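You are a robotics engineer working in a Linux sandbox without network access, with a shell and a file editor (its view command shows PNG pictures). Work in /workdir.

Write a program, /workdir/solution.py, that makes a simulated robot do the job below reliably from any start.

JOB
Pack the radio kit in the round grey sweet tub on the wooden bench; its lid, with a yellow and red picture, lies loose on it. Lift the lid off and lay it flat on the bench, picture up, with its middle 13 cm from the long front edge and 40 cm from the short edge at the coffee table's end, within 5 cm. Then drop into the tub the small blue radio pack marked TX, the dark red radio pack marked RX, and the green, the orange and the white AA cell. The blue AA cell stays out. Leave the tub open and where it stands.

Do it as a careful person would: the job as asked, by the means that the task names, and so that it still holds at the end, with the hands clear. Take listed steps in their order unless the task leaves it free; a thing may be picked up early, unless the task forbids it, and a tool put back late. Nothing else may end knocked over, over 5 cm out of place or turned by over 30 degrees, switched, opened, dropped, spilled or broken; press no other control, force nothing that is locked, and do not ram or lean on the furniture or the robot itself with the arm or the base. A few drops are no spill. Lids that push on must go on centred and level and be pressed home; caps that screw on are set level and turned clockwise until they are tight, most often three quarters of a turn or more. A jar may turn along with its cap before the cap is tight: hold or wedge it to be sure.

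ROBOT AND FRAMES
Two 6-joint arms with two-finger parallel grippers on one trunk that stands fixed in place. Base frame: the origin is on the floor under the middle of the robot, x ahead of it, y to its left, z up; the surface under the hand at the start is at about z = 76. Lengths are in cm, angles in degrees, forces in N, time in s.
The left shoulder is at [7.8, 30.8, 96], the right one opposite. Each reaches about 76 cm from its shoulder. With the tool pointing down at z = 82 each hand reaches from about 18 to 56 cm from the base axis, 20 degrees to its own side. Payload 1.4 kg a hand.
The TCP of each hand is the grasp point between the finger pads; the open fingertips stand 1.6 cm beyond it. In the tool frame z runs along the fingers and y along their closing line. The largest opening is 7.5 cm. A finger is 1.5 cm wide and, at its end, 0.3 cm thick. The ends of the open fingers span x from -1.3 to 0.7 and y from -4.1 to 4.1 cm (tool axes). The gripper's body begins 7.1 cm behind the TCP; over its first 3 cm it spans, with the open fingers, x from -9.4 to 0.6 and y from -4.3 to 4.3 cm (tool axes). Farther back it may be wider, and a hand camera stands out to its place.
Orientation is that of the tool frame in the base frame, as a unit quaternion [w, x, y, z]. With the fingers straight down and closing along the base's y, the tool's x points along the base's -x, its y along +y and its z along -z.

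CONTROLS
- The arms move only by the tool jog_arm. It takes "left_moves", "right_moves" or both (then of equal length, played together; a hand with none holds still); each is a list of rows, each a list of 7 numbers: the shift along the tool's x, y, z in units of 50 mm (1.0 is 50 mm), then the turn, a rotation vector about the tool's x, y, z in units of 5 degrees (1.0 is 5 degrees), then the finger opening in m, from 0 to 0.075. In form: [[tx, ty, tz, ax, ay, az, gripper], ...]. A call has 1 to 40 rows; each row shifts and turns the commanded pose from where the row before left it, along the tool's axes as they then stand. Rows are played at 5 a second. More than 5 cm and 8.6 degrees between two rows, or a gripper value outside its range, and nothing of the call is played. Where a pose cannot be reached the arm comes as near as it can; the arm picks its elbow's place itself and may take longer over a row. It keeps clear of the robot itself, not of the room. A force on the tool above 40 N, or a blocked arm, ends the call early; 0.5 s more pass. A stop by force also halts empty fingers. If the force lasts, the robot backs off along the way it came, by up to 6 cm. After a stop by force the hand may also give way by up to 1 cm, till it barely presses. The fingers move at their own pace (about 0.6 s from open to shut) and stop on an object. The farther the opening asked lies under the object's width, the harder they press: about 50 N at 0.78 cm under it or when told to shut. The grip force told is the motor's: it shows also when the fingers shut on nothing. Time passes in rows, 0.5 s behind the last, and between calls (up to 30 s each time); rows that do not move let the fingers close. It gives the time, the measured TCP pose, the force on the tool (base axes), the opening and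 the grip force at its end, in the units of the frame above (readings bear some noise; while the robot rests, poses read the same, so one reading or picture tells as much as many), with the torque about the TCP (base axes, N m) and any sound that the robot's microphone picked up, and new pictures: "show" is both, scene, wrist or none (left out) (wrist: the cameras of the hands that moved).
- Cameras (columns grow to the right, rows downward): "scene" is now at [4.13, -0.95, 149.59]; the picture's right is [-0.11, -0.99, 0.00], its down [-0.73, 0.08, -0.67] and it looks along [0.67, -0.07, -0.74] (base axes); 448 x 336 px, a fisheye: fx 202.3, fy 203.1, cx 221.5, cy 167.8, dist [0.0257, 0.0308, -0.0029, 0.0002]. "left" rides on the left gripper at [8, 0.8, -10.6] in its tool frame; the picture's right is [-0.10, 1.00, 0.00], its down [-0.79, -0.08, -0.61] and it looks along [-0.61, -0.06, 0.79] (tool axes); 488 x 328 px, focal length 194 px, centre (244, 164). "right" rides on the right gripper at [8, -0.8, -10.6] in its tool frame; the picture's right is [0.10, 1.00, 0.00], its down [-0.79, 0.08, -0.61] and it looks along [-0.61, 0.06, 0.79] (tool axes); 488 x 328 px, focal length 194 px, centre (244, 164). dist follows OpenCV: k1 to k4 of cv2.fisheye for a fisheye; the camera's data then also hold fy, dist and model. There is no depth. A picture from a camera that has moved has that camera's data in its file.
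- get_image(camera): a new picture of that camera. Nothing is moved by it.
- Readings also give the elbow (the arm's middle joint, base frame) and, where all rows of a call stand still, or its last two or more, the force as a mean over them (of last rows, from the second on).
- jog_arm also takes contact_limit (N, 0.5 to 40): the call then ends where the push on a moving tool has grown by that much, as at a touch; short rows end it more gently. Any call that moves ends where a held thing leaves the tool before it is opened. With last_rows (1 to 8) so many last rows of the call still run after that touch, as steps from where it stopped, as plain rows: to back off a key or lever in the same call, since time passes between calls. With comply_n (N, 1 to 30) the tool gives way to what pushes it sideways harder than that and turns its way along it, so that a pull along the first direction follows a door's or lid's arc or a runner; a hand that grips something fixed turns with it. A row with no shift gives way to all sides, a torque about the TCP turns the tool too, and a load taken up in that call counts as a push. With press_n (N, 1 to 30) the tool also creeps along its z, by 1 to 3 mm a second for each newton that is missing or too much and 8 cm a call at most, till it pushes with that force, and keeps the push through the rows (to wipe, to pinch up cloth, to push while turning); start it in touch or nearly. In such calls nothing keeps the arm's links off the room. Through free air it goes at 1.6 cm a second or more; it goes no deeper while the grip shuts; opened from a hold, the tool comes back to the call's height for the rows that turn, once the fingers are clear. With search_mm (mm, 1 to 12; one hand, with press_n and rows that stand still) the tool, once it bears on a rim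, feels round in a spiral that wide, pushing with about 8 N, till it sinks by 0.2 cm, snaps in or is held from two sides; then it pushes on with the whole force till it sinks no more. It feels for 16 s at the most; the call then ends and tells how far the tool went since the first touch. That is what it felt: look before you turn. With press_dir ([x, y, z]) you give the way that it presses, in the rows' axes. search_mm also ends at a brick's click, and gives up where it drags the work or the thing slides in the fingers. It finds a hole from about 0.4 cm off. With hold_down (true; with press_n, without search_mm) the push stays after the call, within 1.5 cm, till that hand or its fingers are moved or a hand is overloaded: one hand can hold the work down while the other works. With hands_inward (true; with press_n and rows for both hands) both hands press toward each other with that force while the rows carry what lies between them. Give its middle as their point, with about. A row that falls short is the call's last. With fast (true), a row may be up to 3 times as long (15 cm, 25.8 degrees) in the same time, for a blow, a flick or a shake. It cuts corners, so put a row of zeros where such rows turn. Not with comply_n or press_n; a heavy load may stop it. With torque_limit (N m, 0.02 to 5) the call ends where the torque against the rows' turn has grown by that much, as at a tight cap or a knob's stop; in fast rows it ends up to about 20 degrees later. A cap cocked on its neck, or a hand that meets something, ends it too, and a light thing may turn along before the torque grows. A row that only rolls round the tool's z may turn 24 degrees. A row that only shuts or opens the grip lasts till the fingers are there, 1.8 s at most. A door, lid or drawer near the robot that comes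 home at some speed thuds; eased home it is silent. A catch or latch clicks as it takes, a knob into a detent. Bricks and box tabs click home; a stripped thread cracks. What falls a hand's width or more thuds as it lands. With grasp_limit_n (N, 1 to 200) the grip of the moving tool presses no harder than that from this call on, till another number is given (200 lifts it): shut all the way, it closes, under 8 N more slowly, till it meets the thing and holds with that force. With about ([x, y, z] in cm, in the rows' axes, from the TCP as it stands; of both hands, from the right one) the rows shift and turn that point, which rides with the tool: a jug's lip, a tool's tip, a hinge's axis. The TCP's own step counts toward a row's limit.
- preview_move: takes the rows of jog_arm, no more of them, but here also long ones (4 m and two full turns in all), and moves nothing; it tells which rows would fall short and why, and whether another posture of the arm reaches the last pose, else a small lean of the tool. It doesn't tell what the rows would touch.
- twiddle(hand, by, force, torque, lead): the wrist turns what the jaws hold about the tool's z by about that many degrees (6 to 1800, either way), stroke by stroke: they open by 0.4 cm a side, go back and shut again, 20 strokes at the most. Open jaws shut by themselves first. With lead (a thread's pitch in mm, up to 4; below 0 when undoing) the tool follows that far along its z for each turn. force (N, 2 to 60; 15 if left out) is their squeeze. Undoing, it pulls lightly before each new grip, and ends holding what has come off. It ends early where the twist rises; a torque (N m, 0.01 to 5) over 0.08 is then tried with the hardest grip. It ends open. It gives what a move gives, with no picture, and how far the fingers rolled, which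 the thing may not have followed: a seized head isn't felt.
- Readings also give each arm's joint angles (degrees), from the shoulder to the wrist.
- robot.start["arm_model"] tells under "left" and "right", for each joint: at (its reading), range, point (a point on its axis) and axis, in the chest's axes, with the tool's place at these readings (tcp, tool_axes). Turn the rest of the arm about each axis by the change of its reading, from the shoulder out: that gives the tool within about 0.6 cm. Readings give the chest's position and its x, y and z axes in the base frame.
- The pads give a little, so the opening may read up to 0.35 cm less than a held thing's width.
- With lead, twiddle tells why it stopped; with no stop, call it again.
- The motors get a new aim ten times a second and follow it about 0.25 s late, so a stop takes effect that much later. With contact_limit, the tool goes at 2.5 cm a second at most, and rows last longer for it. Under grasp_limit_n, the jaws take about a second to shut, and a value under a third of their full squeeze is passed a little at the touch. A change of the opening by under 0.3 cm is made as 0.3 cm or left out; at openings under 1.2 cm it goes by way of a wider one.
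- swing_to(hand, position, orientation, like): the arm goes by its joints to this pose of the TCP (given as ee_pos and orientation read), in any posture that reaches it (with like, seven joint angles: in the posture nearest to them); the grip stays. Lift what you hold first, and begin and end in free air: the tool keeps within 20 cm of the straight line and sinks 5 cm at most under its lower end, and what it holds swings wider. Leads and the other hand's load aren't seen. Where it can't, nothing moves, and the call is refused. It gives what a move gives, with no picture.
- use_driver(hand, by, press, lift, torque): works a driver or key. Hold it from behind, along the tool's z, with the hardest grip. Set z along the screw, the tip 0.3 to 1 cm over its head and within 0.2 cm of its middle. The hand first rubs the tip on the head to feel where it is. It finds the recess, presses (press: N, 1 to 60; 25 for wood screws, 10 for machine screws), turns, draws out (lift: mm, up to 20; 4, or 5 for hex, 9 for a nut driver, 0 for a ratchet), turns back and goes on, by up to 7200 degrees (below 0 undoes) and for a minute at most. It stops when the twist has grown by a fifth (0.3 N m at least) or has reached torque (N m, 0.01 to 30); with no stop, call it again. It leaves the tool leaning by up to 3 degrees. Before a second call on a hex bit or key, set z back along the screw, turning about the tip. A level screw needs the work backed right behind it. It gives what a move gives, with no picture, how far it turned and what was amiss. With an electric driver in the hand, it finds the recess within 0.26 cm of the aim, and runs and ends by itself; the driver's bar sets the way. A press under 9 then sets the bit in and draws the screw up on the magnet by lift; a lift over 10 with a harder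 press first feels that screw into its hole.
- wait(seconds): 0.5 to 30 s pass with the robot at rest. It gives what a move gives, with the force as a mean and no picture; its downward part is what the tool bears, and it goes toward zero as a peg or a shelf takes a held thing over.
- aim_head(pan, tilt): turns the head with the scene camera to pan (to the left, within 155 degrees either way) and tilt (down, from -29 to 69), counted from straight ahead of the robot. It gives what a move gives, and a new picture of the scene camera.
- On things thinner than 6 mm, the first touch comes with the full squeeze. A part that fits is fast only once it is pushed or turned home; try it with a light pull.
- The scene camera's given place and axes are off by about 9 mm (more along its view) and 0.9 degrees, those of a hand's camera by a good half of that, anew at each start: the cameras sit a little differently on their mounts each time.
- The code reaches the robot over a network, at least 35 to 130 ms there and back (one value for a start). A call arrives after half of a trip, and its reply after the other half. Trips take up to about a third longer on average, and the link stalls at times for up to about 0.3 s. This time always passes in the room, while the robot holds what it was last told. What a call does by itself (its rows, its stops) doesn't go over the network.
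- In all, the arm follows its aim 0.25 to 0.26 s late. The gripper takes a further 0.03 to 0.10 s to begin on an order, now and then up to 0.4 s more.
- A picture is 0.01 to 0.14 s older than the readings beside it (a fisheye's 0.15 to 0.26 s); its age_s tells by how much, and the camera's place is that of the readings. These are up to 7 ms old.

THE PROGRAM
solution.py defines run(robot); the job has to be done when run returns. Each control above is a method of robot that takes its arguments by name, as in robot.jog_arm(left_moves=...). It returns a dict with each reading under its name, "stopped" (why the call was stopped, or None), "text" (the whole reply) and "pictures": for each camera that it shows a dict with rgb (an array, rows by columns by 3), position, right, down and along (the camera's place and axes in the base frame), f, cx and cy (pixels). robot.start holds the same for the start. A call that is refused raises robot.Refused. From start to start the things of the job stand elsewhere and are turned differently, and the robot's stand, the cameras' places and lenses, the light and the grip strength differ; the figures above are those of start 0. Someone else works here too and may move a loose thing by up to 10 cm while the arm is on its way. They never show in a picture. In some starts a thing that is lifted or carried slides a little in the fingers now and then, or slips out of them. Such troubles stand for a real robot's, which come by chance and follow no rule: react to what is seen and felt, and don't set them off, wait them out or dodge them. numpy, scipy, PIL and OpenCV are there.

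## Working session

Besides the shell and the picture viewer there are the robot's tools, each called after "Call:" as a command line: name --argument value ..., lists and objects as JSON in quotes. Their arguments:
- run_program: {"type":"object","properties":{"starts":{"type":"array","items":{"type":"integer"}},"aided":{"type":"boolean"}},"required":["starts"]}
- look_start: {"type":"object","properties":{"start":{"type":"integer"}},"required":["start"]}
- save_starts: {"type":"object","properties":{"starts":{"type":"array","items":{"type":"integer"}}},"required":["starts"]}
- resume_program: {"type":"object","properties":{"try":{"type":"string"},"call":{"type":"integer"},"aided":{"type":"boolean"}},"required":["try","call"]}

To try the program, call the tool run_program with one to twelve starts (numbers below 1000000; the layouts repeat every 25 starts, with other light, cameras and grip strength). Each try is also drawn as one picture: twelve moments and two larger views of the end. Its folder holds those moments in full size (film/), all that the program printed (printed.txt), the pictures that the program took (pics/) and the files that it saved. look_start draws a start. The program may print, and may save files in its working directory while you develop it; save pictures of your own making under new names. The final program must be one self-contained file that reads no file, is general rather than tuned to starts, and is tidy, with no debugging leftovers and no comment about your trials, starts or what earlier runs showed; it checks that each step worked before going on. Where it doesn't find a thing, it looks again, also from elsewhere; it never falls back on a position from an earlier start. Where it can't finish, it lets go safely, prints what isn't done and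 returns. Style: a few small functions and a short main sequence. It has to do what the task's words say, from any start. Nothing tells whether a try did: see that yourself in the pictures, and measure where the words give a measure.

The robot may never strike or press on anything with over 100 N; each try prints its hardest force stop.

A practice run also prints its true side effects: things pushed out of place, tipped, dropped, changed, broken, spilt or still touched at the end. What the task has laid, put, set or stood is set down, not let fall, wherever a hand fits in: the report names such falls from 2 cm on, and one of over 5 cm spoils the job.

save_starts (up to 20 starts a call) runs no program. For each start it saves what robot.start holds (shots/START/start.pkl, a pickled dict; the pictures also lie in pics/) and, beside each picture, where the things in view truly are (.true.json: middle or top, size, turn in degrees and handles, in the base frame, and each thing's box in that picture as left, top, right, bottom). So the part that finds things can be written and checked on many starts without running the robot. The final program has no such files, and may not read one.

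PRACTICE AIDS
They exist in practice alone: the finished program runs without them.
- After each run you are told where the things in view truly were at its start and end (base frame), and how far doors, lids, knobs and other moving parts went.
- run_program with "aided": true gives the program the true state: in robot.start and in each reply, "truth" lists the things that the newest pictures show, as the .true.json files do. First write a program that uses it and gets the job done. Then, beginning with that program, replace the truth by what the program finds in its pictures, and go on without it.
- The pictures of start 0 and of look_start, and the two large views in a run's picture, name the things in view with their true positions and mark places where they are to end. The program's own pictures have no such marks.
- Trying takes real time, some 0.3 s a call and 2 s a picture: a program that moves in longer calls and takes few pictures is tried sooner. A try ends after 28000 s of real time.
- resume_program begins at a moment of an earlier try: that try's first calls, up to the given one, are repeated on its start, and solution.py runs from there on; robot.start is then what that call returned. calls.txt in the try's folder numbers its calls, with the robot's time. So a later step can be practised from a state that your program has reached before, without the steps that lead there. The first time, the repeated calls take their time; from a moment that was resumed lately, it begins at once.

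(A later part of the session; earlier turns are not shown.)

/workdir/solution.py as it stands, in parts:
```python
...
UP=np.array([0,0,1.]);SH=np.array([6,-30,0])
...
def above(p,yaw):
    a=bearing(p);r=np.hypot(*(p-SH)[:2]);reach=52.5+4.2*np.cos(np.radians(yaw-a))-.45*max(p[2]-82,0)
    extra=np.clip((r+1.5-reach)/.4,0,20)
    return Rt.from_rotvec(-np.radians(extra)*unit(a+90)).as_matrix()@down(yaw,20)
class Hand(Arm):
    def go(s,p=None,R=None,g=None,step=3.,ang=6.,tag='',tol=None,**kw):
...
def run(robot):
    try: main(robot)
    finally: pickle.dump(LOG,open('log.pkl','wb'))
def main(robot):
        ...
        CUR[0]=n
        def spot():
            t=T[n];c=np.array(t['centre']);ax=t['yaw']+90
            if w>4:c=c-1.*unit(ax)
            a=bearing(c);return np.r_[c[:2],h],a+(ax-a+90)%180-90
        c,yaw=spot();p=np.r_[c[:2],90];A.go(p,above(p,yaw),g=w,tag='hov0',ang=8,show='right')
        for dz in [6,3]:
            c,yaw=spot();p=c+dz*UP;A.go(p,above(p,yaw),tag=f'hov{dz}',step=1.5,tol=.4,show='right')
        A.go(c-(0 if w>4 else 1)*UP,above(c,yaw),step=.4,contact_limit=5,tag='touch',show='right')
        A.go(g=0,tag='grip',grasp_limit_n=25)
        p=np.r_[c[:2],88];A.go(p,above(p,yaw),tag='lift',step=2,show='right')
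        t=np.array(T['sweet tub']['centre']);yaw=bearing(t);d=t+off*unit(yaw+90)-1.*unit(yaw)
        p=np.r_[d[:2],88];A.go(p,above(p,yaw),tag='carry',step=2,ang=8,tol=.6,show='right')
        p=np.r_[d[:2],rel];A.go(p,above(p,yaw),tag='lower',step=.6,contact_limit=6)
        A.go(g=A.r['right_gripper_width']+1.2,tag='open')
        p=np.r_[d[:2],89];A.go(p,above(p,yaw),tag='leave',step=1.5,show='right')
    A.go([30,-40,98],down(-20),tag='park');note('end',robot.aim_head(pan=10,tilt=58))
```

Call:
run_program --starts '[3]' --aided true

```text
start 3: the program ran to its end; ended at 179 s after 134 calls; force stops 0; side effects: none; picture: runs/007_start3/film.png
truly, at the start (base frame, cm): sweet tub lid middle [45.7, -1.0, 81.3], turned -90.0 degrees; green AA cell middle [43.2, -36.1, 76.7], turned -16.0 degrees; sweet tub middle [48.0, 0.0, 78.5], turned -90.0 degrees; orange AA cell middle [55.3, -28.8, 76.7], turned -64.0 degrees; white AA cell middle [55.9, -19.8, 76.7], turned 17.0 degrees; radio receiver middle [48.5, -17.0, 77.3], turned -90.0 degrees; radio transmitter middle [36.5, -17.0, 77.3], turned -90.0 degrees; cable test button middle [63.6, 37.0, 80.5], slid to -0.0 (shut 0.0, open 0.2); cable tester power switch middle [64.9, 48.1, 80.6], turned to -12.0 degrees (shut -12.0, open 12.0); erase button middle [64.4, -12.3, 80.5], slid to -0.0 (shut 0.0, open 0.2); stop button middle [64.0, -9.7, 80.5], slid to -0.0 (shut 0.0, open 0.2); backup drive power switch middle [64.6, -19.2, 80.0], turned to -12.0 degrees (shut -12.0, open 12.0); record button middle [63.6, -7.1, 80.5], slid to -0.0 (shut 0.0, open 0.2); recorder power switch middle [63.3, -4.4, 80.6], turned to -12.0 degrees (shut -12.0, open 12.0); card backup drive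 middle [64.5, -22.5, 77.8], turned -101.0 degrees; cable tester middle [67.2, 42.0, 78.2], turned -97.0 degrees
truly, at the end (base frame, cm): sweet tub lid middle [46.5, 26.1, 76.2], turned -103.0 degrees; green AA cell middle [50.0, -3.6, 77.1], turned -48.0 degrees; sweet tub middle [48.0, 0.0, 78.5], turned -90.0 degrees; orange AA cell middle [55.3, -28.8, 76.7], turned -64.0 degrees; white AA cell middle [55.9, -19.8, 76.7], turned 17.0 degrees; radio receiver middle [51.1, 1.1, 79.5], turned -60.0 degrees; radio transmitter middle [46.6, -0.7, 77.8], turned -72.0 degrees; blue AA cell middle [63.0, -50.8, 76.7], turned -55.0 degrees; copy button middle [62.4, -22.1, 79.9], slid to -0.0 (shut 0.0, open 0.2); card backup drive middle [64.5, -22.5, 77.8], turned -101.0 degrees; cell tester middle [68.5, -34.5, 77.6], turned -80.0 degrees; red memory card middle [66.3, -22.9, 79.5], turned -101.0 degrees; backup drive power switch middle [64.6, -19.2, 80.0], turned to -12.0 degrees (shut -12.0, open 12.0)
truly, parts that move: cable test button slides from 0 (shut) to 2 (open) mm: -0 at the start, -0 to -0 on the way, -0 at the end; cable tester power switch turns from -12 (shut) to 12 (open) degrees: -12 at the start, -12 to -12 on the way, -12 at the end; erase button slides from 0 (shut) to 2 (open) mm: -0 at the start, -0 to -0 on the way, -0 at the end; stop button slides from 0 (shut) to 2 (open) mm: -0 at the start, -0 to -0 on the way, -0 at the end; backup drive power switch turns from -12 (shut) to 12 (open) degrees: -12 at the start, -12 to -12 on the way, -12 at the end; record button slides from 0 (shut) to 2 (open) mm: -0 at the start, -0 to -0 on the way, -0 at the end; recorder power switch turns from -12 (shut) to 12 (open) degrees: -12 at the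 start, -12 to -12 on the way, -12 at the end; copy button slides from 0 (shut) to 2 (open) mm: -0 at the start, -0 to -0 on the way, -0 at the end
19.44  91.19] err [0.08 0.36 1.19] [ 1.3 -1.4  0.4] F [-1.7, -0.7, -0.9] w 3.41 0.1  
       [(' tub lid', [46.5, 26.1, 76.2], -103.0, 0), ('weet tub', [48.0, 0.0, 78.5], -90.0, 0), (' AA cell', [55.9, -19.8, 76.7], 17.0, 0)]
hov6 0 159.0 at [ 55.83 -19.86  84.01] err [-0.07 -0.06  0.31] [-0.1 -0.1 -0.1] F [-4.9, -0.5, -0.1] w 3.41 0.0  
       [(' tub lid', [46.5, 26.1, 76.2], -103.0, 0), ('weet tub', [48.0, 0.0, 78.5], -90.0, 0), (' AA cell', [55.9, -19.8, 76.7], 17.0, 0)]
hov3 0 160.5 at [ 55.9  -19.88  80.71] err [ 0.   -0.08  0.01] [-0.2  0.2 -0.2] F [-2.5, -0.3, 0.6] w 3.41 0.0  
       [(' tub lid', [46.5, 26.1, 76.2], -103.0, 0), ('weet tub', [48.0, 0.0, 78.5], -90.0, 0), (' AA cell', [55.9, -19.8, 76.7], 17.0, 0)]
touch 0 161.8 at [ 56.05 -19.75  80.41] err [0.15 0.05 3.71] [-0.1 -0.2 -0.1] F [-1.5, -0.6, 0.2] w 3.41 0.0 stopped in row 3 (right hand): the force on the tool changed by as much as was asked; the commanded pose now lies on the row's line, as far along as the tool got 
       [(' tub lid', [46.5, 26.1, 76.2], -103.0, 0), ('weet tub', [48.0, 0.0, 78.5], -90.0, 0), (' AA cell', [55.9, -19.8, 76.7], 17.0, 0)]
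grip 0 164.1 at [ 56.13 -19.73  80.61] err [0.08 0.02 0.2 ] [ 0.  -0.2  0. ] F [-0.4, 0.3, -0.5] w 0.0 36.5  
lift 0 165.7 at [ 55.94 -19.81  87.29] err [ 0.04 -0.01 -0.71] [0.1 0.4 0. ] F [4.2, 0.9, -0.6] w 0.0 36.1  
       [(' tub lid', [46.5, 26.1, 76.2], -103.0, 0), ('weet tub', [48.0, 0.0, 78.5], -90.0, 0), (' AA cell', [55.9, -19.8, 76.7], 17.0, 0)]
carry 1 170.3 at [49.79 -4.32 88.04] err [-0.07  0.    0.04] [-0.   0.2 -0.1] F [-5.1, -4.2, -1.1] w 0.0 36.0  
       [(' tub lid', [46.5, 26.1, 76.2], -103.0, 0), ('weet tub', [48.0, 0.0, 78.5], -90.0, 0), (' AA cell', [55.9, -19.8, 76.7], 17.0, 0)]
lower 0 171.7 at [49.96 -4.33 87.51] err [ 0.1  -0.01  7.71] [ 0.1 -0.1 -0.2] F [2.7, 1.6, -1.1] w 0.0 36.3 stopped in row 3 (right hand): the force on the tool changed by as much as was asked; the commanded pose now lies on the row's line, as far along as the tool got 
open 0 172.7 at [49.86 -4.42 87.52] err [-0.1  -0.09  0.01] [-0.3  0.4  0.1] F [-3.2, -1.1, -1.5] w 1.21 0.1  
leave 0 173.7 at [49.81 -4.38 88.41] err [-0.05 -0.06 -0.59] [-0.1  0.3 -0.1] F [-1.0, -1.1, -2.1] w 1.21 0.1  
       [(' tub lid', [46.5, 26.1, 76.2], -103.0, 0), ('weet tub', [48.0, 0.0, 78.5], -90.0, 0), (' AA cell', [55.9, -19.8, 76.7], 17.0, 0)]
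park 0 177.4 at [ 30.14 -39.72  98.2 ] err [0.14 0.28 0.2 ] [ 0.7 -0.4 -0. ] F [-0.3, 0.8, -2.1] w 1.21 0.1
```

```bash
cd /workdir; grep -v '^   ' runs/007_start3/printed.txt | sed 's/; the commanded pose.*//; s/(right hand): the force on the tool changed by as much as was asked//' | cut -c1-150 | head -52
```

```text
park 0 2.8 at [14.02 55.85 99.92] err [ 0.02 -0.15 -0.08] [ 0.3  0.  -0.5] F [-0.9, -4.2, -2.5] w 7.5 0.0  
cal 0 5.8 at [ 29.9  -49.91  98.23] err [-0.1   0.09  0.23] [-0.4 -0.1 -0.1] F [-4.2, 3.7, -2.9] w 7.5 0.0  
pre0 0 13.7 at [ 35.92 -11.19  94.64] err [ 0.12 -0.29  0.34] [ 0.4  0.1 -0.5] F [-1.8, -2.7, 0.6] w 4.0 0.0  
pre1 0 15.3 at [ 36.25 -10.14  87.29] err [ 0.1   0.41 -0.01] [ 0.2 -0.4  0.5] F [0.4, -0.1, 4.3] w 4.0 0.1  
pre2 1 17.9 at [36.86 -9.72 82.84] err [-0.    0.12  0.04] [ 0.3 -0.2  0.2] F [0.5, -0.8, 3.5] w 4.0 0.0  
in1 2 21.6 at [39.06 -7.67 81.72] err [ 0.08  0.05 -0.08] [-0.1  0.2 -0.3] F [0.2, -0.4, 1.3] w 4.0 0.1  
in2 1 23.8 at [40.11 -6.63 81.59] err [ 0.07  0.03 -0.01] [ 0.2 -0.2  0.2] F [-1.5, -2.1, 1.8] w 4.0 0.0  
tilt 1 26.7 at [40.03 -6.51 83.07] err [-0.08  0.08 -0.03] [0.1 0.2 0.3] F [2.8, 0.1, -4.5] w 2.09 0.1  
tilt2 0 28.3 at [40.29 -6.42 84.84] err [-0.04 -0.05 -0.06] [ 0.  -0.2 -0.1] F [2.2, 1.2, -2.7] w 1.5 0.1  
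shut 0 30.1 at [40.55 -6.11 87.38] err [0.01 0.05 0.08] [-0.  -0.3 -0.1] F [1.5, 1.3, -3.3] w 0.35 57.3  
lift 0 31.7 at [40.54 -6.24 91.44] err [ 0.   -0.08  0.14] [-0.  -0.   0.2] F [1.5, 1.5, -3.3] w 0.35 56.6  
over 0 35.4 at [39.12 20.67 91.75] err [ 0.1  -0.14  0.75] [ 0.6 -0.4  0.3] F [-1.5, -5.7, 1.1] w 0.35 57.1  
down 0 38.3 at [39.19 20.97 82.27] err [-0.16 -0.07 -0.03] [-0.9  0.1 -0.2] F [-0.7, -1.7, 1.2] w 0.35 56.4  
loose 0 39.6 at [39.19 20.97 82.22] err [ 0.    0.   -0.05] [ 0.3  0.3 -0.1] F [-0.9, -3.9, 1.8] w 2.46 0.5  
lay 0 42.0 at [38.82 21.19 79.74] err [-0.1   0.44  0.57] [ 1.  -0.6  0.1] F [-4.1, -8.1, 3.1] w 3.45 0.0  
back 1 45.4 at [35.49 18.31 78.7 ] err [-0.16 -0.14 -0.47] [-0.6  0.5  0.1] F [0.8, 3.4, -2.6] w 3.45 0.1  
up 0 47.2 at [35.65 18.27 93.27] err [ 0.   -0.18  0.1 ] [-0.3  0.  -0.1] F [0.8, 0.7, -1.3] w 3.45 0.1  
home 0 50.9 at [33.85 -9.72 97.17] err [-0.15  0.28  0.17] [ 0.4 -0.4 -0.1] F [4.6, 3.3, 1.7] w 3.45 0.0  
survey1 0 52.9 at [ 32.64 -27.28  98.02] err [-0.36 -0.28  0.02] [ 0.1 -0.2 -0.5] F [-3.8, -0.5, -3.1] w 0.0 43.4  
survey2 0 54.8 at [ 44.66 -26.5   95.23] err [-0.34  0.5   0.23] [0.3 0.3 0.1] F [-5.5, 0.4, -1.6] w 0.0 43.7  
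hov0 0 57.8 at [ 36.08 -17.24  89.64] err [ 0.58 -0.24 -0.36] [0.1 0.4 0.5] F [3.0, 0.9, 0.3] w 4.99 0.0  
hov6 1 60.5 at [ 35.41 -16.97  84.34] err [-0.09  0.03 -0.06] [ 0.1 -0.3 -0.1] F [0.0, -1.5, 1.8] w 4.99 0.0  
hov3 0 61.9 at [ 35.53 -16.93  81.44] err [0.03 0.07 0.04] [ 0.  -0.2 -0.2] F [0.2, -0.9, 1.3] w 4.99 0.1  
touch 0 64.4 at [ 35.62 -17.03  78.34] err [ 0.12 -0.03 -0.06] [-0.2  0.1  0.1] F [-0.2, 0.5, 2.0] w 4.99 0.0  
grip 0 66.4 at [ 35.54 -17.09  78.25] err [-0.08 -0.06 -0.09] [-0.1  0.1  0.1] F [0.1, 0.4, 1.9] w 3.26 22.1  
lift 0 68.2 at [ 34.99 -17.29  86.91] err [-0.51 -0.29 -1.09] [-0.8  1.4  0.2] F [0.2, -1.2, -3.4] w 3.26 22.3  
carry 1 72.5 at [45.13  2.62 88.46] err [0.15 0.11 0.46] [ 0.5 -0.4  0.1] F [0.6, -0.3, 1.2] w 3.26 22.0  
lower 0 75.3 at [44.78  2.42 83.58] err [-0.2  -0.09  4.18] [-0.4  0.8  0.1] F [-1.1, -0.5, -0.5] w 3.26 22.4 stopped in row 9 
open 0 76.5 at [44.93  2.6  83.86] err [0.15 0.18 0.28] [ 0.4 -0.4  0. ] F [-2.7, -3.8, 0.3] w 4.47 0.1  
leave 0 78.1 at [44.98  2.54 87.96] err [ 0.    0.03 -1.04] [-0.6  1.   0.1] F [0.6, -0.2, -1.5] w 4.47 0.0  
hov0 0 80.4 at [ 47.69 -16.72  90.6 ] err [0.19 0.28 0.6 ] [ 0.6 -0.4  0.3] F [4.7, 2.2, -0.2] w 4.95 0.1  
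hov6 1 83.2 at [ 47.32 -17.12  84.33] err [-0.18 -0.12 -0.07] [-0.3 -0.1 -0.1] F [-1.1, -0.6, 1.2] w 4.95 0.0  
hov3 0 84.7 at [ 47.6  -17.03  81.51] err [ 0.1  -0.03  0.11] [-0.2 -0.3 -0. ] F [0.0, 1.2, 2.1] w 4.95 0.0  
touch 0 86.6 at [ 47.29 -17.12  79.33] err [-0.21 -0.12  0.93] [-0.2  0.9 -0. ] F [0.3, -0.5, -3.0] w 4.95 0.1 stopped in row 6 
grip 0 88.7 at [ 47.31 -17.12  79.42] err [0.02 0.   0.09] [-0.1  0.2 -0. ] F [0.9, 1.1, -0.3] w 3.21 21.6  
lift 0 90.5 at [ 47.1  -17.11  87.19] err [-0.4  -0.11 -0.81] [-0.4  1.1  0.1] F [0.4, 0.0, -2.7] w 3.21 22.3  
carry 1 94.2 at [47.64 -1.05 88.43] err [0.1  0.02 0.43] [ 0.1 -0.4  0.1] F [1.9, 1.2, 1.2] w 3.21 21.6  
lower 0 98.3 at [48.26 -0.51 82.49] err [0.72 0.56 3.09] [ 1.3 -2.   0.2] F [-1.5, -0.5, -0.5] w 3.21 22.0 stopped in row 15 
open 0 99.6 at [48.26 -0.51 82.46] err [ 0.    0.   -0.03] [0. 0. 0.] F [0.5, 0.3, 0.3] w 4.4 0.0  
leave 0 101.4 at [47.38 -1.3  88.05] err [-0.16 -0.23 -0.95] [-0.6  0.7 -0. ] F [-5.7, -4.9, -2.4] w 4.4 0.1  
hov0 0 104.6 at [ 43.1  -35.9   90.58] err [-0.1   0.2   0.58] [ 0.2 -0.9 -0. ] F [-2.6, 1.1, -0.6] w 3.3 0.1  
hov6 1 107.5 at [ 43.35 -36.01  83.65] err [ 0.15  0.09 -0.05] [0.3 0.2 0.1] F [-0.7, 0.6, 1.6] w 3.3 0.0  
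hov3 0 108.8 at [ 43.1  -36.18  80.69] err [-0.1  -0.08 -0.01] [-0.2 -0.1  0. ] F [-0.4, 0.5, 2.1] w 3.3 0.0  
touch 0 111.4 at [ 42.91 -36.08  77.6 ] err [-0.29  0.02  0.9 ] [0.1 0.7 0. ] F [-0.5, 0.0, 1.1] w 3.3 0.0 stopped in row 10 
grip 0 114.0 at [ 42.91 -36.13  77.6 ] err [ 0.   -0.05  0.  ] [0. 0. 0.] F [-0.8, 0.8, -0.1] w 1.3 23.0  
lift 0 116.0 at [ 43.04 -36.16  87.06] err [-0.16 -0.06 -0.94] [ 0.2  1.3 -0.3] F [-0.2, 1.4, -2.0] w 1.3 22.3  
carry 1 121.3 at [49.93 -4.39 88.01] err [ 0.07 -0.07  0.01] [-0.3 -0.  -0.5] F [-8.3, -4.8, -1.0] w 1.3 22.9  
lower 0 125.4 at [49.99 -4.16 80.25] err [0.13 0.16 0.45] [-0.1 -0.2 -0.3] F [-4.3, -3.4, 1.8] w 1.3 22.6  
open 0 126.6 at [50.   -4.16 80.26] err [0.01 0.   0.01] [0. 0. 0.] F [-1.1, -0.5, 2.0] w 2.51 0.1  
leave 0 128.6 at [49.75 -4.42 87.3 ] err [-0.11 -0.1  -1.7 ] [-0.5  1.3 -0.1] F [0.3, -0.3, -2.7] w 2.51 0.1  
hov0 0 131.3 at [ 55.45 -28.48  91.23] err [0.15 0.32 1.23] [ 0.5 -1.6  0.6] F [-12.7, -0.5, -2.5] w 3.41 0.1  
hov6 0 133.3 at [ 55.4  -28.73  84.07] err [0.1  0.07 0.37] [0.3 0.1 0. ] F [-2.3, -0.2, 2.0] w 3.41 0.0  
```

```bash
cd /workdir; python3 - <<'E'
s=open('solution.py').read()
s=s.replace("A.go(c-(0 if w>4 else 1)*UP,above(c,yaw),step=.4,contact_limit=5,tag='touch',show='right')","A.go(c-(0 if w>4 else 1)*UP,above(c,yaw),step=.5,tag='touch',show='right')")
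s=s.replace("p=np.r_[d[:2],rel];A.go(p,above(p,yaw),tag='lower',step=.6,contact_limit=6)","p=np.r_[d[:2],84.5];A.go(p,above(p,yaw),tag='low1',step=1,tol=.4,show='right');p=np.r_[d[:2],rel];A.go(p,above(p,yaw),tag='lower',step=.6)")
s=s.replace("finally: pickle.dump(LOG,open('log.pkl','wb'))","finally: pickle.dump(LOG,open('log.pkl','wb'));sys.stdout.flush();print(' '*1500)")
open('solution.py','w').write(s)
E
```

```text
(no output)
```

Call:
run_program --starts '[3,5,7,12,14]' --aided true

```text
start 3: the program ran to its end; ended at 191 s after 146 calls; force stops 0; side effects: none; picture: runs/008_start3/film.png
truly, at the start (base frame, cm): sweet tub lid middle [45.7, -1.0, 81.3], turned -90.0 degrees; green AA cell middle [43.2, -36.1, 76.7], turned -16.0 degrees; sweet tub middle [48.0, 0.0, 78.5], turned -90.0 degrees; orange AA cell middle [55.3, -28.8, 76.7], turned -64.0 degrees; white AA cell middle [55.9, -19.8, 76.7], turned 17.0 degrees; radio receiver middle [48.5, -17.0, 77.3], turned -90.0 degrees; radio transmitter middle [36.5, -17.0, 77.3], turned -90.0 degrees; cable test button middle [63.6, 37.0, 80.5], slid to -0.0 (shut 0.0, open 0.2); cable tester power switch middle [64.9, 48.1, 80.6], turned to -12.0 degrees (shut -12.0, open 12.0); erase button middle [64.4, -12.3, 80.5], slid to -0.0 (shut 0.0, open 0.2); stop button middle [64.0, -9.7, 80.5], slid to -0.0 (shut 0.0, open 0.2); backup drive power switch middle [64.6, -19.2, 80.0], turned to -12.0 degrees (shut -12.0, open 12.0); record button middle [63.6, -7.1, 80.5], slid to -0.0 (shut 0.0, open 0.2); recorder power switch middle [63.3, -4.4, 80.6], turned to -12.0 degrees (shut -12.0, open 12.0); card backup drive middle [64.5, -22.5, 77.8], turned -101.0 degrees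; cable tester middle [67.2, 42.0, 78.2], turned -97.0 degrees
truly, at the end (base frame, cm): sweet tub lid middle [46.5, 25.8, 76.2], turned -101.0 degrees; green AA cell middle [49.8, -3.7, 77.1], turned -49.0 degrees; sweet tub middle [48.0, 0.0, 78.5], turned -90.0 degrees; orange AA cell middle [51.1, -5.1, 77.1], turned -42.0 degrees; white AA cell middle [56.8, -25.3, 76.7], turned 15.0 degrees; radio receiver middle [48.6, -0.1, 77.7], turned -57.0 degrees; radio transmitter middle [45.7, 3.6, 77.7], turned -55.0 degrees; blue AA cell middle [63.0, -50.8, 76.7], turned -55.0 degrees; copy button middle [62.4, -22.1, 79.9], slid to -0.0 (shut 0.0, open 0.2); card backup drive middle [64.5, -22.5, 77.8], turned -101.0 degrees; cell tester middle [68.5, -34.5, 77.6], turned -80.0 degrees; red memory card middle [66.3, -22.9, 79.5], turned -101.0 degrees; backup drive power switch middle [64.6, -19.2, 80.0], turned to -12.0 degrees (shut -12.0, open 12.0)
truly, parts that move: cable test button slides from 0 (shut) to 2 (open) mm: -0 at the start, -0 to -0 on the way, -0 at the end; cable tester power switch turns from -12 (shut) to 12 (open) degrees: -12 at the start, -12 to -12 on the way, -12 at the end; erase button slides from 0 (shut) to 2 (open) mm: -0 at the start, -0 to -0 on the way, -0 at the end; stop button slides from 0 (shut) to 2 (open) mm: -0 at the start, -0 to -0 on the way, -0 at the end; backup drive power switch turns from -12 (shut) to 12 (open) degrees: -12 at the start, -12 to -12 on the way, -12 at the end; record button slides from 0 (shut) to 2 (open) mm: -0 at the start, -0 to -0 on the way, -0 at the end; recorder power switch turns from -12 (shut) to 12 (open) degrees: -12 at the start, -12 to -12 on the way, -12 at the end; copy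 button slides from 0 (shut) to 2 (open) mm: -0 at the start, -0 to -0 on the way, -0 at the end
 F [1.7, 2.0, 0.8] w 0.0 14.8  
       [(' tub lid', [46.5, 25.8, 76.2], -101.0, 0), ('weet tub', [48.0, 0.0, 78.5], -90.0, 0), (' AA cell', [56.8, -25.3, 76.7], 15.0, 0)]
low1 0 179.8 at [49.88 -4.18 84.76] err [0.02 0.14 0.26] [ 0.3 -0.2  0.1] F [0.6, 0.4, 1.6] w 0.0 14.6  
       [(' tub lid', [46.5, 25.8, 76.2], -101.0, 0), ('weet tub', [48.0, 0.0, 78.5], -90.0, 0), (' AA cell', [56.8, -25.3, 76.7], 15.0, 0)]
lower 0 182.5 at [49.7  -4.24 79.88] err [-0.16  0.08  0.08] [-0.1  0.2  0.2] F [0.3, 0.6, 2.4] w 0.0 15.0  
open 0 183.6 at [49.68 -4.29 79.81] err [-0.02 -0.05 -0.07] [-0.1 -0.  -0. ] F [-1.6, -0.9, 1.1] w 1.21 0.1  
leave 0 185.8 at [49.48 -4.48 87.13] err [-0.38 -0.16 -1.87] [-1.   1.5  0.1] F [-0.4, 0.1, -1.3] w 1.21 0.1  
       [(' tub lid', [46.5, 25.8, 76.2], -101.0, 0), ('weet tub', [48.0, 0.0, 78.5], -90.0, 0), (' AA cell', [56.8, -25.3, 76.7], 15.0, 0)]
park 0 189.5 at [ 30.1  -39.92  97.99] err [ 0.1   0.08 -0.01] [ 1.1 -0.4 -0.2] F [0.5, 0.7, -2.0] w 1.21 0.0

start 5: the program ran to its end; ended at 194 s after 152 calls; force stops 0; side effects: none; picture: runs/008_start5/film.png
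truly, at the start (base frame, cm): sweet tub lid middle [40.7, 4.0, 81.3], turned -90.0 degrees; green AA cell middle [28.9, -32.8, 76.7], turned 15.0 degrees; sweet tub middle [43.0, 5.0, 78.5], turned -90.0 degrees; orange AA cell middle [45.1, -32.8, 76.7], turned -142.0 degrees; white AA cell middle [36.5, -30.1, 76.7], turned -21.0 degrees; radio receiver middle [43.5, -12.0, 77.3], turned -90.0 degrees; radio transmitter middle [31.5, -12.0, 77.3], turned -90.0 degrees; radio transmitter power button middle [28.4, -12.0, 78.7], slid to -0.0 (shut 0.0, open 0.2); cable test button middle [58.6, 42.0, 80.5], slid to -0.0 (shut 0.0, open 0.2); copy button middle [57.4, -17.1, 79.9], slid to -0.0 (shut 0.0, open 0.2); tone generator power switch middle [58.4, 26.7, 80.4], turned to -12.0 degrees (shut -12.0, open 12.0); backup drive power switch middle [59.6, -14.2, 80.0], turned to -12.0 degrees (shut -12.0, open 12.0); card backup drive middle [59.5, -17.5, 77.8], turned -101.0 degrees; cable tester power switch middle [59.9, 53.1, 80.6], turned to -12.0 degrees (shut -12.0, open 12.0); red memory card middle [61.3, -17.9, 79.5], turned -101.0 degrees; cell test button middle [62.0, -31.4, 78.5], slid to -0.0 (shut 0.0, open 0.2)
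truly, at the end (base frame, cm): sweet tub lid middle [40.9, 30.1, 76.2], turned -101.0 degrees; sweet tub middle [42.6, 5.6, 78.5], turned -89.0 degrees; orange AA cell middle [43.9, 2.2, 77.1], turned -43.0 degrees; white AA cell middle [45.3, 1.2, 78.4], turned -41.0 degrees; radio receiver middle [43.3, 5.0, 77.7], turned -43.0 degrees; radio transmitter middle [39.9, 8.7, 77.7], turned -32.0 degrees; blue AA cell middle [58.0, -45.8, 76.7], turned -55.0 degrees; copy button middle [57.4, -17.1, 79.9], slid to -0.0 (shut 0.0, open 0.2); cell tester middle [63.5, -29.5, 77.6], turned -80.0 degrees; card backup drive middle [59.5, -17.5, 77.8], turned -101.0 degrees; clear adapter pack middle [61.5, -57.5, 76.8], turned -99.0 degrees; red memory card middle [61.3, -17.9, 79.5], turned -101.0 degrees; backup drive power switch middle [59.6, -14.2, 80.0], turned to -12.0 degrees (shut -12.0, open 12.0)
truly, parts that move: radio transmitter power button slides from 0 (shut) to 2 (open) mm: -0 at the start, -0 to -0 on the way, -0 at the end; cable test button slides from 0 (shut) to 2 (open) mm: -0 at the start, -0 to -0 on the way, -0 at the end; copy button slides from 0 (shut) to 2 (open) mm: -0 at the start, -0 to -0 on the way, -0 at the end; tone generator power switch turns from -12 (shut) to 12 (open) degrees: -12 at the start, -12 to -12 on the way, -12 at the end; backup drive power switch turns from -12 (shut) to 12 (open) degrees: -12 at the start, -12 to -12 on the way, -12 at the end; cable tester power switch turns from -12 (shut) to 12 (open) degrees: -12 at the start, -12 to -12 on the way, -12 at the end; cell test button slides from 0 (shut) to 2 (open) mm: -0 at the start, -0 to -0 on the way, -0 at the end; erase button slides from 0 (shut) to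 2 (open) mm: -0 at the start, -0 to -0 on the way, -0 at the end
F [-5.4, -4.5, -0.7] w 1.28 25.3  
       [(' tub lid', [40.9, 30.1, 76.2], -101.0, 0), ('weet tub', [42.6, 5.6, 78.5], -89.0, 0), (' AA cell', [45.5, 0.9, 86.6], -41.0, 9)]
low1 0 182.3 at [45.19  1.83 84.77] err [0.1  0.22 0.27] [ 0.1 -0.2 -0.3] F [0.7, 1.5, 0.7] w 1.28 25.2  
       [(' tub lid', [40.9, 30.1, 76.2], -101.0, 0), ('weet tub', [42.6, 5.6, 78.5], -89.0, 0), (' AA cell', [45.5, 1.2, 83.4], -41.0, 9)]
lower 0 185.0 at [45.09  1.89 79.95] err [-0.    0.28  0.15] [ 0.2  0.1 -0.2] F [0.5, 0.9, 1.8] w 1.28 25.2  
open 0 186.1 at [45.06  1.86 79.82] err [-0.03 -0.03 -0.13] [-0.  -0.   0.1] F [1.7, 0.7, 1.7] w 2.47 0.0  
leave 0 188.3 at [44.85  1.42 87.65] err [-0.24 -0.19 -1.35] [-0.8  1.3  0.2] F [-0.3, 0.2, -1.7] w 2.48 0.1  
       [(' tub lid', [40.9, 30.1, 76.2], -101.0, 0), ('weet tub', [42.6, 5.6, 78.5], -89.0, 0), (' AA cell', [45.3, 1.2, 78.4], -41.0, 0)]
park 0 192.4 at [ 29.96 -39.82  98.4 ] err [-0.04  0.18  0.4 ] [ 0.6 -1.2  0.1] F [1.3, -0.4, 0.7] w 2.48 0.1

start 7: the program ran to its end; ended at 192 s after 151 calls; force stops 1, the hardest at 40 N; side effects: none; picture: runs/008_start7/film.png
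truly, at the start (base frame, cm): sweet tub lid middle [40.7, 4.0, 81.3], turned -90.0 degrees; green AA cell middle [28.6, -18.1, 76.7], turned -37.0 degrees; sweet tub middle [43.0, 5.0, 78.5], turned -90.0 degrees; orange AA cell middle [43.2, -24.9, 76.7], turned 134.0 degrees; white AA cell middle [37.5, -33.3, 76.7], turned 106.0 degrees; radio receiver middle [43.5, -12.0, 77.3], turned -90.0 degrees; radio transmitter middle [31.5, -12.0, 77.3], turned -90.0 degrees; radio transmitter power button middle [28.4, -12.0, 78.7], slid to -0.0 (shut 0.0, open 0.2); copy button middle [57.4, -17.1, 79.9], slid to -0.0 (shut 0.0, open 0.2); backup drive power switch middle [59.6, -14.2, 80.0], turned to -12.0 degrees (shut -12.0, open 12.0); cable test button middle [58.6, 42.0, 80.5], slid to -0.0 (shut 0.0, open 0.2); card backup drive middle [59.5, -17.5, 77.8], turned -101.0 degrees; red memory card middle [61.3, -17.9, 79.5], turned -101.0 degrees; erase button middle [59.4, -7.3, 80.5], slid to -0.0 (shut 0.0, open 0.2); stop button middle [59.0, -4.7, 80.5], slid to -0.0 (shut 0.0, open 0.2); cell test button middle [62.0, -31.4, 78.5], slid to -0.0 (shut 0.0, open 0.2)
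truly, at the end (base frame, cm): sweet tub lid middle [40.4, 30.3, 76.2], turned -99.0 degrees; sweet tub middle [43.0, 5.1, 78.5], turned -90.0 degrees; radio receiver middle [43.2, 4.5, 77.7], turned -48.0 degrees; radio transmitter middle [39.8, 7.5, 77.7], turned -47.0 degrees; blue AA cell middle [58.0, -45.8, 76.7], turned -55.0 degrees; cell test button middle [62.0, -31.4, 78.5], slid to -0.0 (shut 0.0, open 0.2); copy button middle [57.4, -17.1, 79.9], slid to -0.0 (shut 0.0, open 0.2); cell tester middle [63.5, -29.5, 77.6], turned -80.0 degrees; clear adapter pack middle [61.5, -57.5, 76.8], turned -99.0 degrees; card backup drive middle [59.5, -17.5, 77.8], turned -101.0 degrees; red memory card middle [61.3, -17.9, 79.5], turned -101.0 degrees; backup drive power switch middle [59.6, -14.2, 80.0], turned to -12.0 degrees (shut -12.0, open 12.0)
truly, parts that move: radio transmitter power button slides from 0 (shut) to 2 (open) mm: -0 at the start, -0 to -0 on the way, -0 at the end; copy button slides from 0 (shut) to 2 (open) mm: -0 at the start, -0 to -0 on the way, -0 at the end; backup drive power switch turns from -12 (shut) to 12 (open) degrees: -12 at the start, -12 to -12 on the way, -12 at the end; cable test button slides from 0 (shut) to 2 (open) mm: -0 at the start, -0 to -0 on the way, -0 at the end; erase button slides from 0 (shut) to 2 (open) mm: -0 at the start, -0 to -0 on the way, -0 at the end; stop button slides from 0 (shut) to 2 (open) mm: -0 at the start, -0 to -0 on the way, -0 at the end; cell test button slides from 0 (shut) to 2 (open) mm: -0 at the start, -0 to -0 on the way, -0 at the end; record button slides from 0 (shut) to 2 (open) mm: -0 at the start, -0 to -0 on the way, -0 at the end
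  0.1] F [-3.7, -2.8, -0.8] w 1.3 23.9  
       [(' tub lid', [40.4, 30.3, 76.2], -99.0, 0), ('weet tub', [43.0, 5.1, 78.5], -90.0, 0), (' AA cell', [45.4, 0.7, 86.8], 131.0, 2)]
low1 0 180.7 at [45.47  1.18 84.65] err [0.03 0.11 0.15] [-0.3 -0.1  0.1] F [-6.9, -5.5, -0.5] w 1.3 23.8  
       [(' tub lid', [40.4, 30.3, 76.2], -99.0, 0), ('weet tub', [43.0, 5.1, 78.5], -90.0, 0), (' AA cell', [45.3, 0.8, 83.5], 131.0, 2)]
lower 0 183.4 at [45.66  1.47 80.91] err [0.22 0.4  1.11] [ 0.4 -0.6  0.1] F [0.8, 0.2, 5.4] w 1.3 23.4  
open 0 184.6 at [45.31  1.28 79.82] err [-0.35 -0.19 -1.09] [-0.4  0.7 -0. ] F [-2.5, -2.5, 0.2] w 2.5 0.0  
leave 0 186.8 at [45.37  1.02 87.47] err [-0.07 -0.05 -1.53] [-0.7  1.4 -0. ] F [0.0, 0.4, -1.7] w 2.5 0.1  
       [(' tub lid', [40.4, 30.3, 76.2], -99.0, 0), ('weet tub', [43.0, 5.1, 78.5], -90.0, 0), (' AA cell', [45.6, 1.1, 79.8], 131.0, 0)]
park 0 190.8 at [ 29.8  -39.94  98.27] err [-0.2   0.06  0.27] [ 1.2 -1.4  0.1] F [-4.9, 3.5, -1.9] w 2.5 0.2

start 12: the program ran to its end; ended at 195 s after 152 calls; force stops 0; side effects: none; picture: runs/008_start12/film.png
truly, at the start (base frame, cm): sweet tub lid middle [45.7, -1.0, 81.3], turned -90.0 degrees; green AA cell middle [42.8, -22.5, 76.7], turned 94.0 degrees; sweet tub middle [48.0, 0.0, 78.5], turned -90.0 degrees; orange AA cell middle [47.6, -37.8, 76.7], turned -18.0 degrees; white AA cell middle [47.0, -28.4, 76.7], turned -155.0 degrees; radio receiver middle [48.5, -17.0, 77.3], turned -90.0 degrees; radio transmitter middle [36.5, -17.0, 77.3], turned -90.0 degrees; radio transmitter power button middle [33.4, -17.0, 78.7], slid to -0.0 (shut 0.0, open 0.2); copy button middle [62.4, -22.1, 79.9], slid to -0.0 (shut 0.0, open 0.2); backup drive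 power switch middle [64.6, -19.2, 80.0], turned to -12.0 degrees (shut -12.0, open 12.0); erase button middle [64.4, -12.3, 80.5], slid to -0.0 (shut 0.0, open 0.2); card backup drive middle [64.5, -22.5, 77.8], turned -101.0 degrees; cable test button middle [63.6, 37.0, 80.5], slid to -0.0 (shut 0.0, open 0.2); stop button middle [64.0, -9.7, 80.5], slid to -0.0 (shut 0.0, open 0.2); red memory card middle [66.3, -22.9, 79.5], turned -101.0 degrees; record button middle [63.6, -7.1, 80.5], slid to -0.0 (shut 0.0, open 0.2)
truly, at the end (base frame, cm): sweet tub lid middle [46.1, 25.5, 76.2], turned -101.0 degrees; green AA cell middle [49.9, -4.0, 77.1], turned 127.0 degrees; sweet tub middle [48.0, 0.0, 78.5], turned -90.0 degrees; orange AA cell middle [49.2, -2.4, 77.1], turned -55.0 degrees; white AA cell middle [49.6, -3.1, 78.1], turned -55.0 degrees; radio receiver middle [48.3, -0.1, 77.7], turned -55.0 degrees; radio transmitter middle [45.9, 3.9, 77.7], turned -55.0 degrees; blue AA cell middle [63.0, -50.8, 76.7], turned -55.0 degrees; copy button middle [62.4, -22.1, 79.9], slid to -0.0 (shut 0.0, open 0.2); card backup drive middle [64.5, -22.5, 77.8], turned -101.0 degrees; cell tester middle [68.5, -34.5, 77.6], turned -80.0 degrees; red memory card middle [66.3, -22.9, 79.5], turned -101.0 degrees; backup drive power switch middle [64.6, -19.2, 80.0], turned to -12.0 degrees (shut -12.0, open 12.0)
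truly, parts that move: radio transmitter power button slides from 0 (shut) to 2 (open) mm: -0 at the start, -0 to -0 on the way, -0 at the end; copy button slides from 0 (shut) to 2 (open) mm: -0 at the start, -0 to -0 on the way, -0 at the end; backup drive power switch turns from -12 (shut) to 12 (open) degrees: -12 at the start, -12 to -12 on the way, -12 at the end; erase button slides from 0 (shut) to 2 (open) mm: -0 at the start, -0 to -0 on the way, -0 at the end; cable test button slides from 0 (shut) to 2 (open) mm: -0 at the start, -0 to -0 on the way, -0 at the end; stop button slides from 0 (shut) to 2 (open) mm: -0 at the start, -0 to -0 on the way, -0 at the end; record button slides from 0 (shut) to 2 (open) mm: -0 at the start, -0 to -0 on the way, -0 at the end; recorder power switch turns from -12 (shut) to 12 (open) degrees: -12 at the start, -12 to -12 on the way, -12 at the end
] F [2.0, 1.2, -0.4] w 1.29 22.2  
       [(' tub lid', [46.1, 25.5, 76.2], -101.0, 0), ('weet tub', [48.0, 0.0, 78.5], -90.0, 0), (' AA cell', [50.0, -4.0, 87.2], -55.0, 9)]
low1 1 184.5 at [49.77 -4.33 84.13] err [-0.09 -0.01 -0.37] [ 0.1 -0.1  0.2] F [1.8, 0.6, 1.2] w 1.29 22.0  
       [(' tub lid', [46.1, 25.5, 76.2], -101.0, 0), ('weet tub', [48.0, 0.0, 78.5], -90.0, 0), (' AA cell', [49.8, -3.8, 83.3], -54.0, 8)]
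lower 0 186.9 at [49.93 -4.18 80.17] err [0.07 0.14 0.37] [ 0.1 -0.2  0.2] F [0.1, -0.6, 1.2] w 1.29 22.9  
open 0 188.2 at [49.94 -4.21 80.07] err [ 0.01 -0.03 -0.1 ] [0.1 0.  0. ] F [0.2, -0.5, 1.8] w 2.49 0.0  
leave 0 190.2 at [49.49 -4.53 87.21] err [-0.37 -0.21 -1.79] [-0.7  1.4  0. ] F [-0.1, 0.9, -1.6] w 2.49 0.0  
       [(' tub lid', [46.1, 25.5, 76.2], -101.0, 0), ('weet tub', [48.0, 0.0, 78.5], -90.0, 0), (' AA cell', [49.6, -3.1, 78.1], -55.0, 36)]
park 0 193.9 at [ 30.   -39.75  98.05] err [0.   0.25 0.05] [ 0.8 -0.3 -0.3] F [0.0, 0.6, -2.8] w 2.49 0.1

start 14: the program ran to its end; ended at 196 s after 149 calls; force stops 0; side effects: none; picture: runs/008_start14/film.png
truly, at the start (base frame, cm): sweet tub lid middle [45.7, 4.0, 81.3], turned -90.0 degrees; green AA cell middle [33.8, -25.5, 76.7], turned 25.0 degrees; sweet tub middle [48.0, 5.0, 78.5], turned -90.0 degrees; white AA cell middle [41.2, -21.1, 76.7], turned 176.0 degrees; radio receiver middle [48.5, -12.0, 77.3], turned -90.0 degrees; radio transmitter middle [36.5, -12.0, 77.3], turned -90.0 degrees; cable test button middle [63.6, 42.0, 80.5], slid to -0.0 (shut 0.0, open 0.2); cable tester power switch middle [64.9, 53.1, 80.6], turned to -12.0 degrees (shut -12.0, open 12.0); cable tester middle [67.2, 47.0, 78.2], turned -97.0 degrees
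truly, at the end (base frame, cm): sweet tub lid middle [45.9, 30.2, 76.2], turned -98.0 degrees; sweet tub middle [48.0, 5.3, 78.5], turned -89.0 degrees; orange AA cell middle [49.3, 1.9, 77.1], turned 130.0 degrees; white AA cell middle [50.4, 0.8, 78.4], turned 129.0 degrees; radio receiver middle [48.8, 4.6, 77.7], turned -50.0 degrees; radio transmitter middle [45.5, 7.6, 77.7], turned -48.0 degrees; blue AA cell middle [63.0, -45.8, 76.7], turned -55.0 degrees; copy button middle [62.4, -17.1, 79.9], slid to -0.0 (shut 0.0, open 0.2)
truly, parts that move: cable test button slides from 0 (shut) to 2 (open) mm: -0 at the start, -0 to -0 on the way, -0 at the end; cable tester power switch turns from -12 (shut) to 12 (open) degrees: -12 at the start, -12 to -12 on the way, -12 at the end; record button slides from 0 (shut) to 2 (open) mm: -0 at the start, -0 to -0 on the way, -0 at the end; stop button slides from 0 (shut) to 2 (open) mm: -0 at the start, -0 to -0 on the way, -0 at the end; recorder power switch turns from -12 (shut) to 12 (open) degrees: -12 at the start, -12 to -12 on the way, -12 at the end; erase button slides from 0 (shut) to 2 (open) mm: -0 at the start, -0 to -0 on the way, -0 at the end; copy button slides from 0 (shut) to 2 (open) mm: -0 at the start, -0 to -0 on the way, -0 at the end; backup drive power switch turns from -12 (shut) to 12 (open) degrees: -12 at the start, -12 to -12 on the way, -12 at the end
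3 -0.2] F [1.4, 0.7, 1.2] w 1.29 24.9  
       [(' tub lid', [45.9, 30.2, 76.2], -98.0, 0), ('weet tub', [48.0, 5.3, 78.5], -89.0, 0), (' AA cell', [50.7, 0.8, 87.0], 130.0, 6)]
low1 1 184.6 at [50.21  1.17 84.37] err [ 0.02  0.03 -0.13] [-0.1  0.1 -0. ] F [3.7, 3.1, 0.1] w 1.29 24.8  
       [(' tub lid', [45.9, 30.2, 76.2], -98.0, 0), ('weet tub', [48.0, 5.3, 78.5], -89.0, 0), (' AA cell', [50.4, 0.7, 83.1], 130.0, 6)]
lower 0 187.2 at [50.29  1.3  80.29] err [0.1  0.16 0.49] [ 0.  -0.2 -0. ] F [-7.5, -4.3, 1.3] w 1.29 25.2  
open 0 188.9 at [50.34  1.23 80.33] err [ 0.05 -0.07  0.04] [0. 0. 0.] F [1.0, -0.4, -1.2] w 2.48 0.0  
leave 0 190.9 at [49.98  0.97 87.39] err [-0.21 -0.17 -1.61] [-0.7  1.   0.1] F [3.1, 2.4, -1.0] w 2.48 0.0  
       [(' tub lid', [45.9, 30.2, 76.2], -98.0, 0), ('weet tub', [48.0, 5.3, 78.5], -89.0, 0), (' AA cell', [50.4, 0.8, 78.4], 129.0, 0)]
park 0 195.0 at [ 29.89 -39.78  98.24] err [-0.11  0.22  0.24] [ 0.7 -0.7  0.1] F [-1.8, 1.5, -1.9] w 2.48 0.0
```

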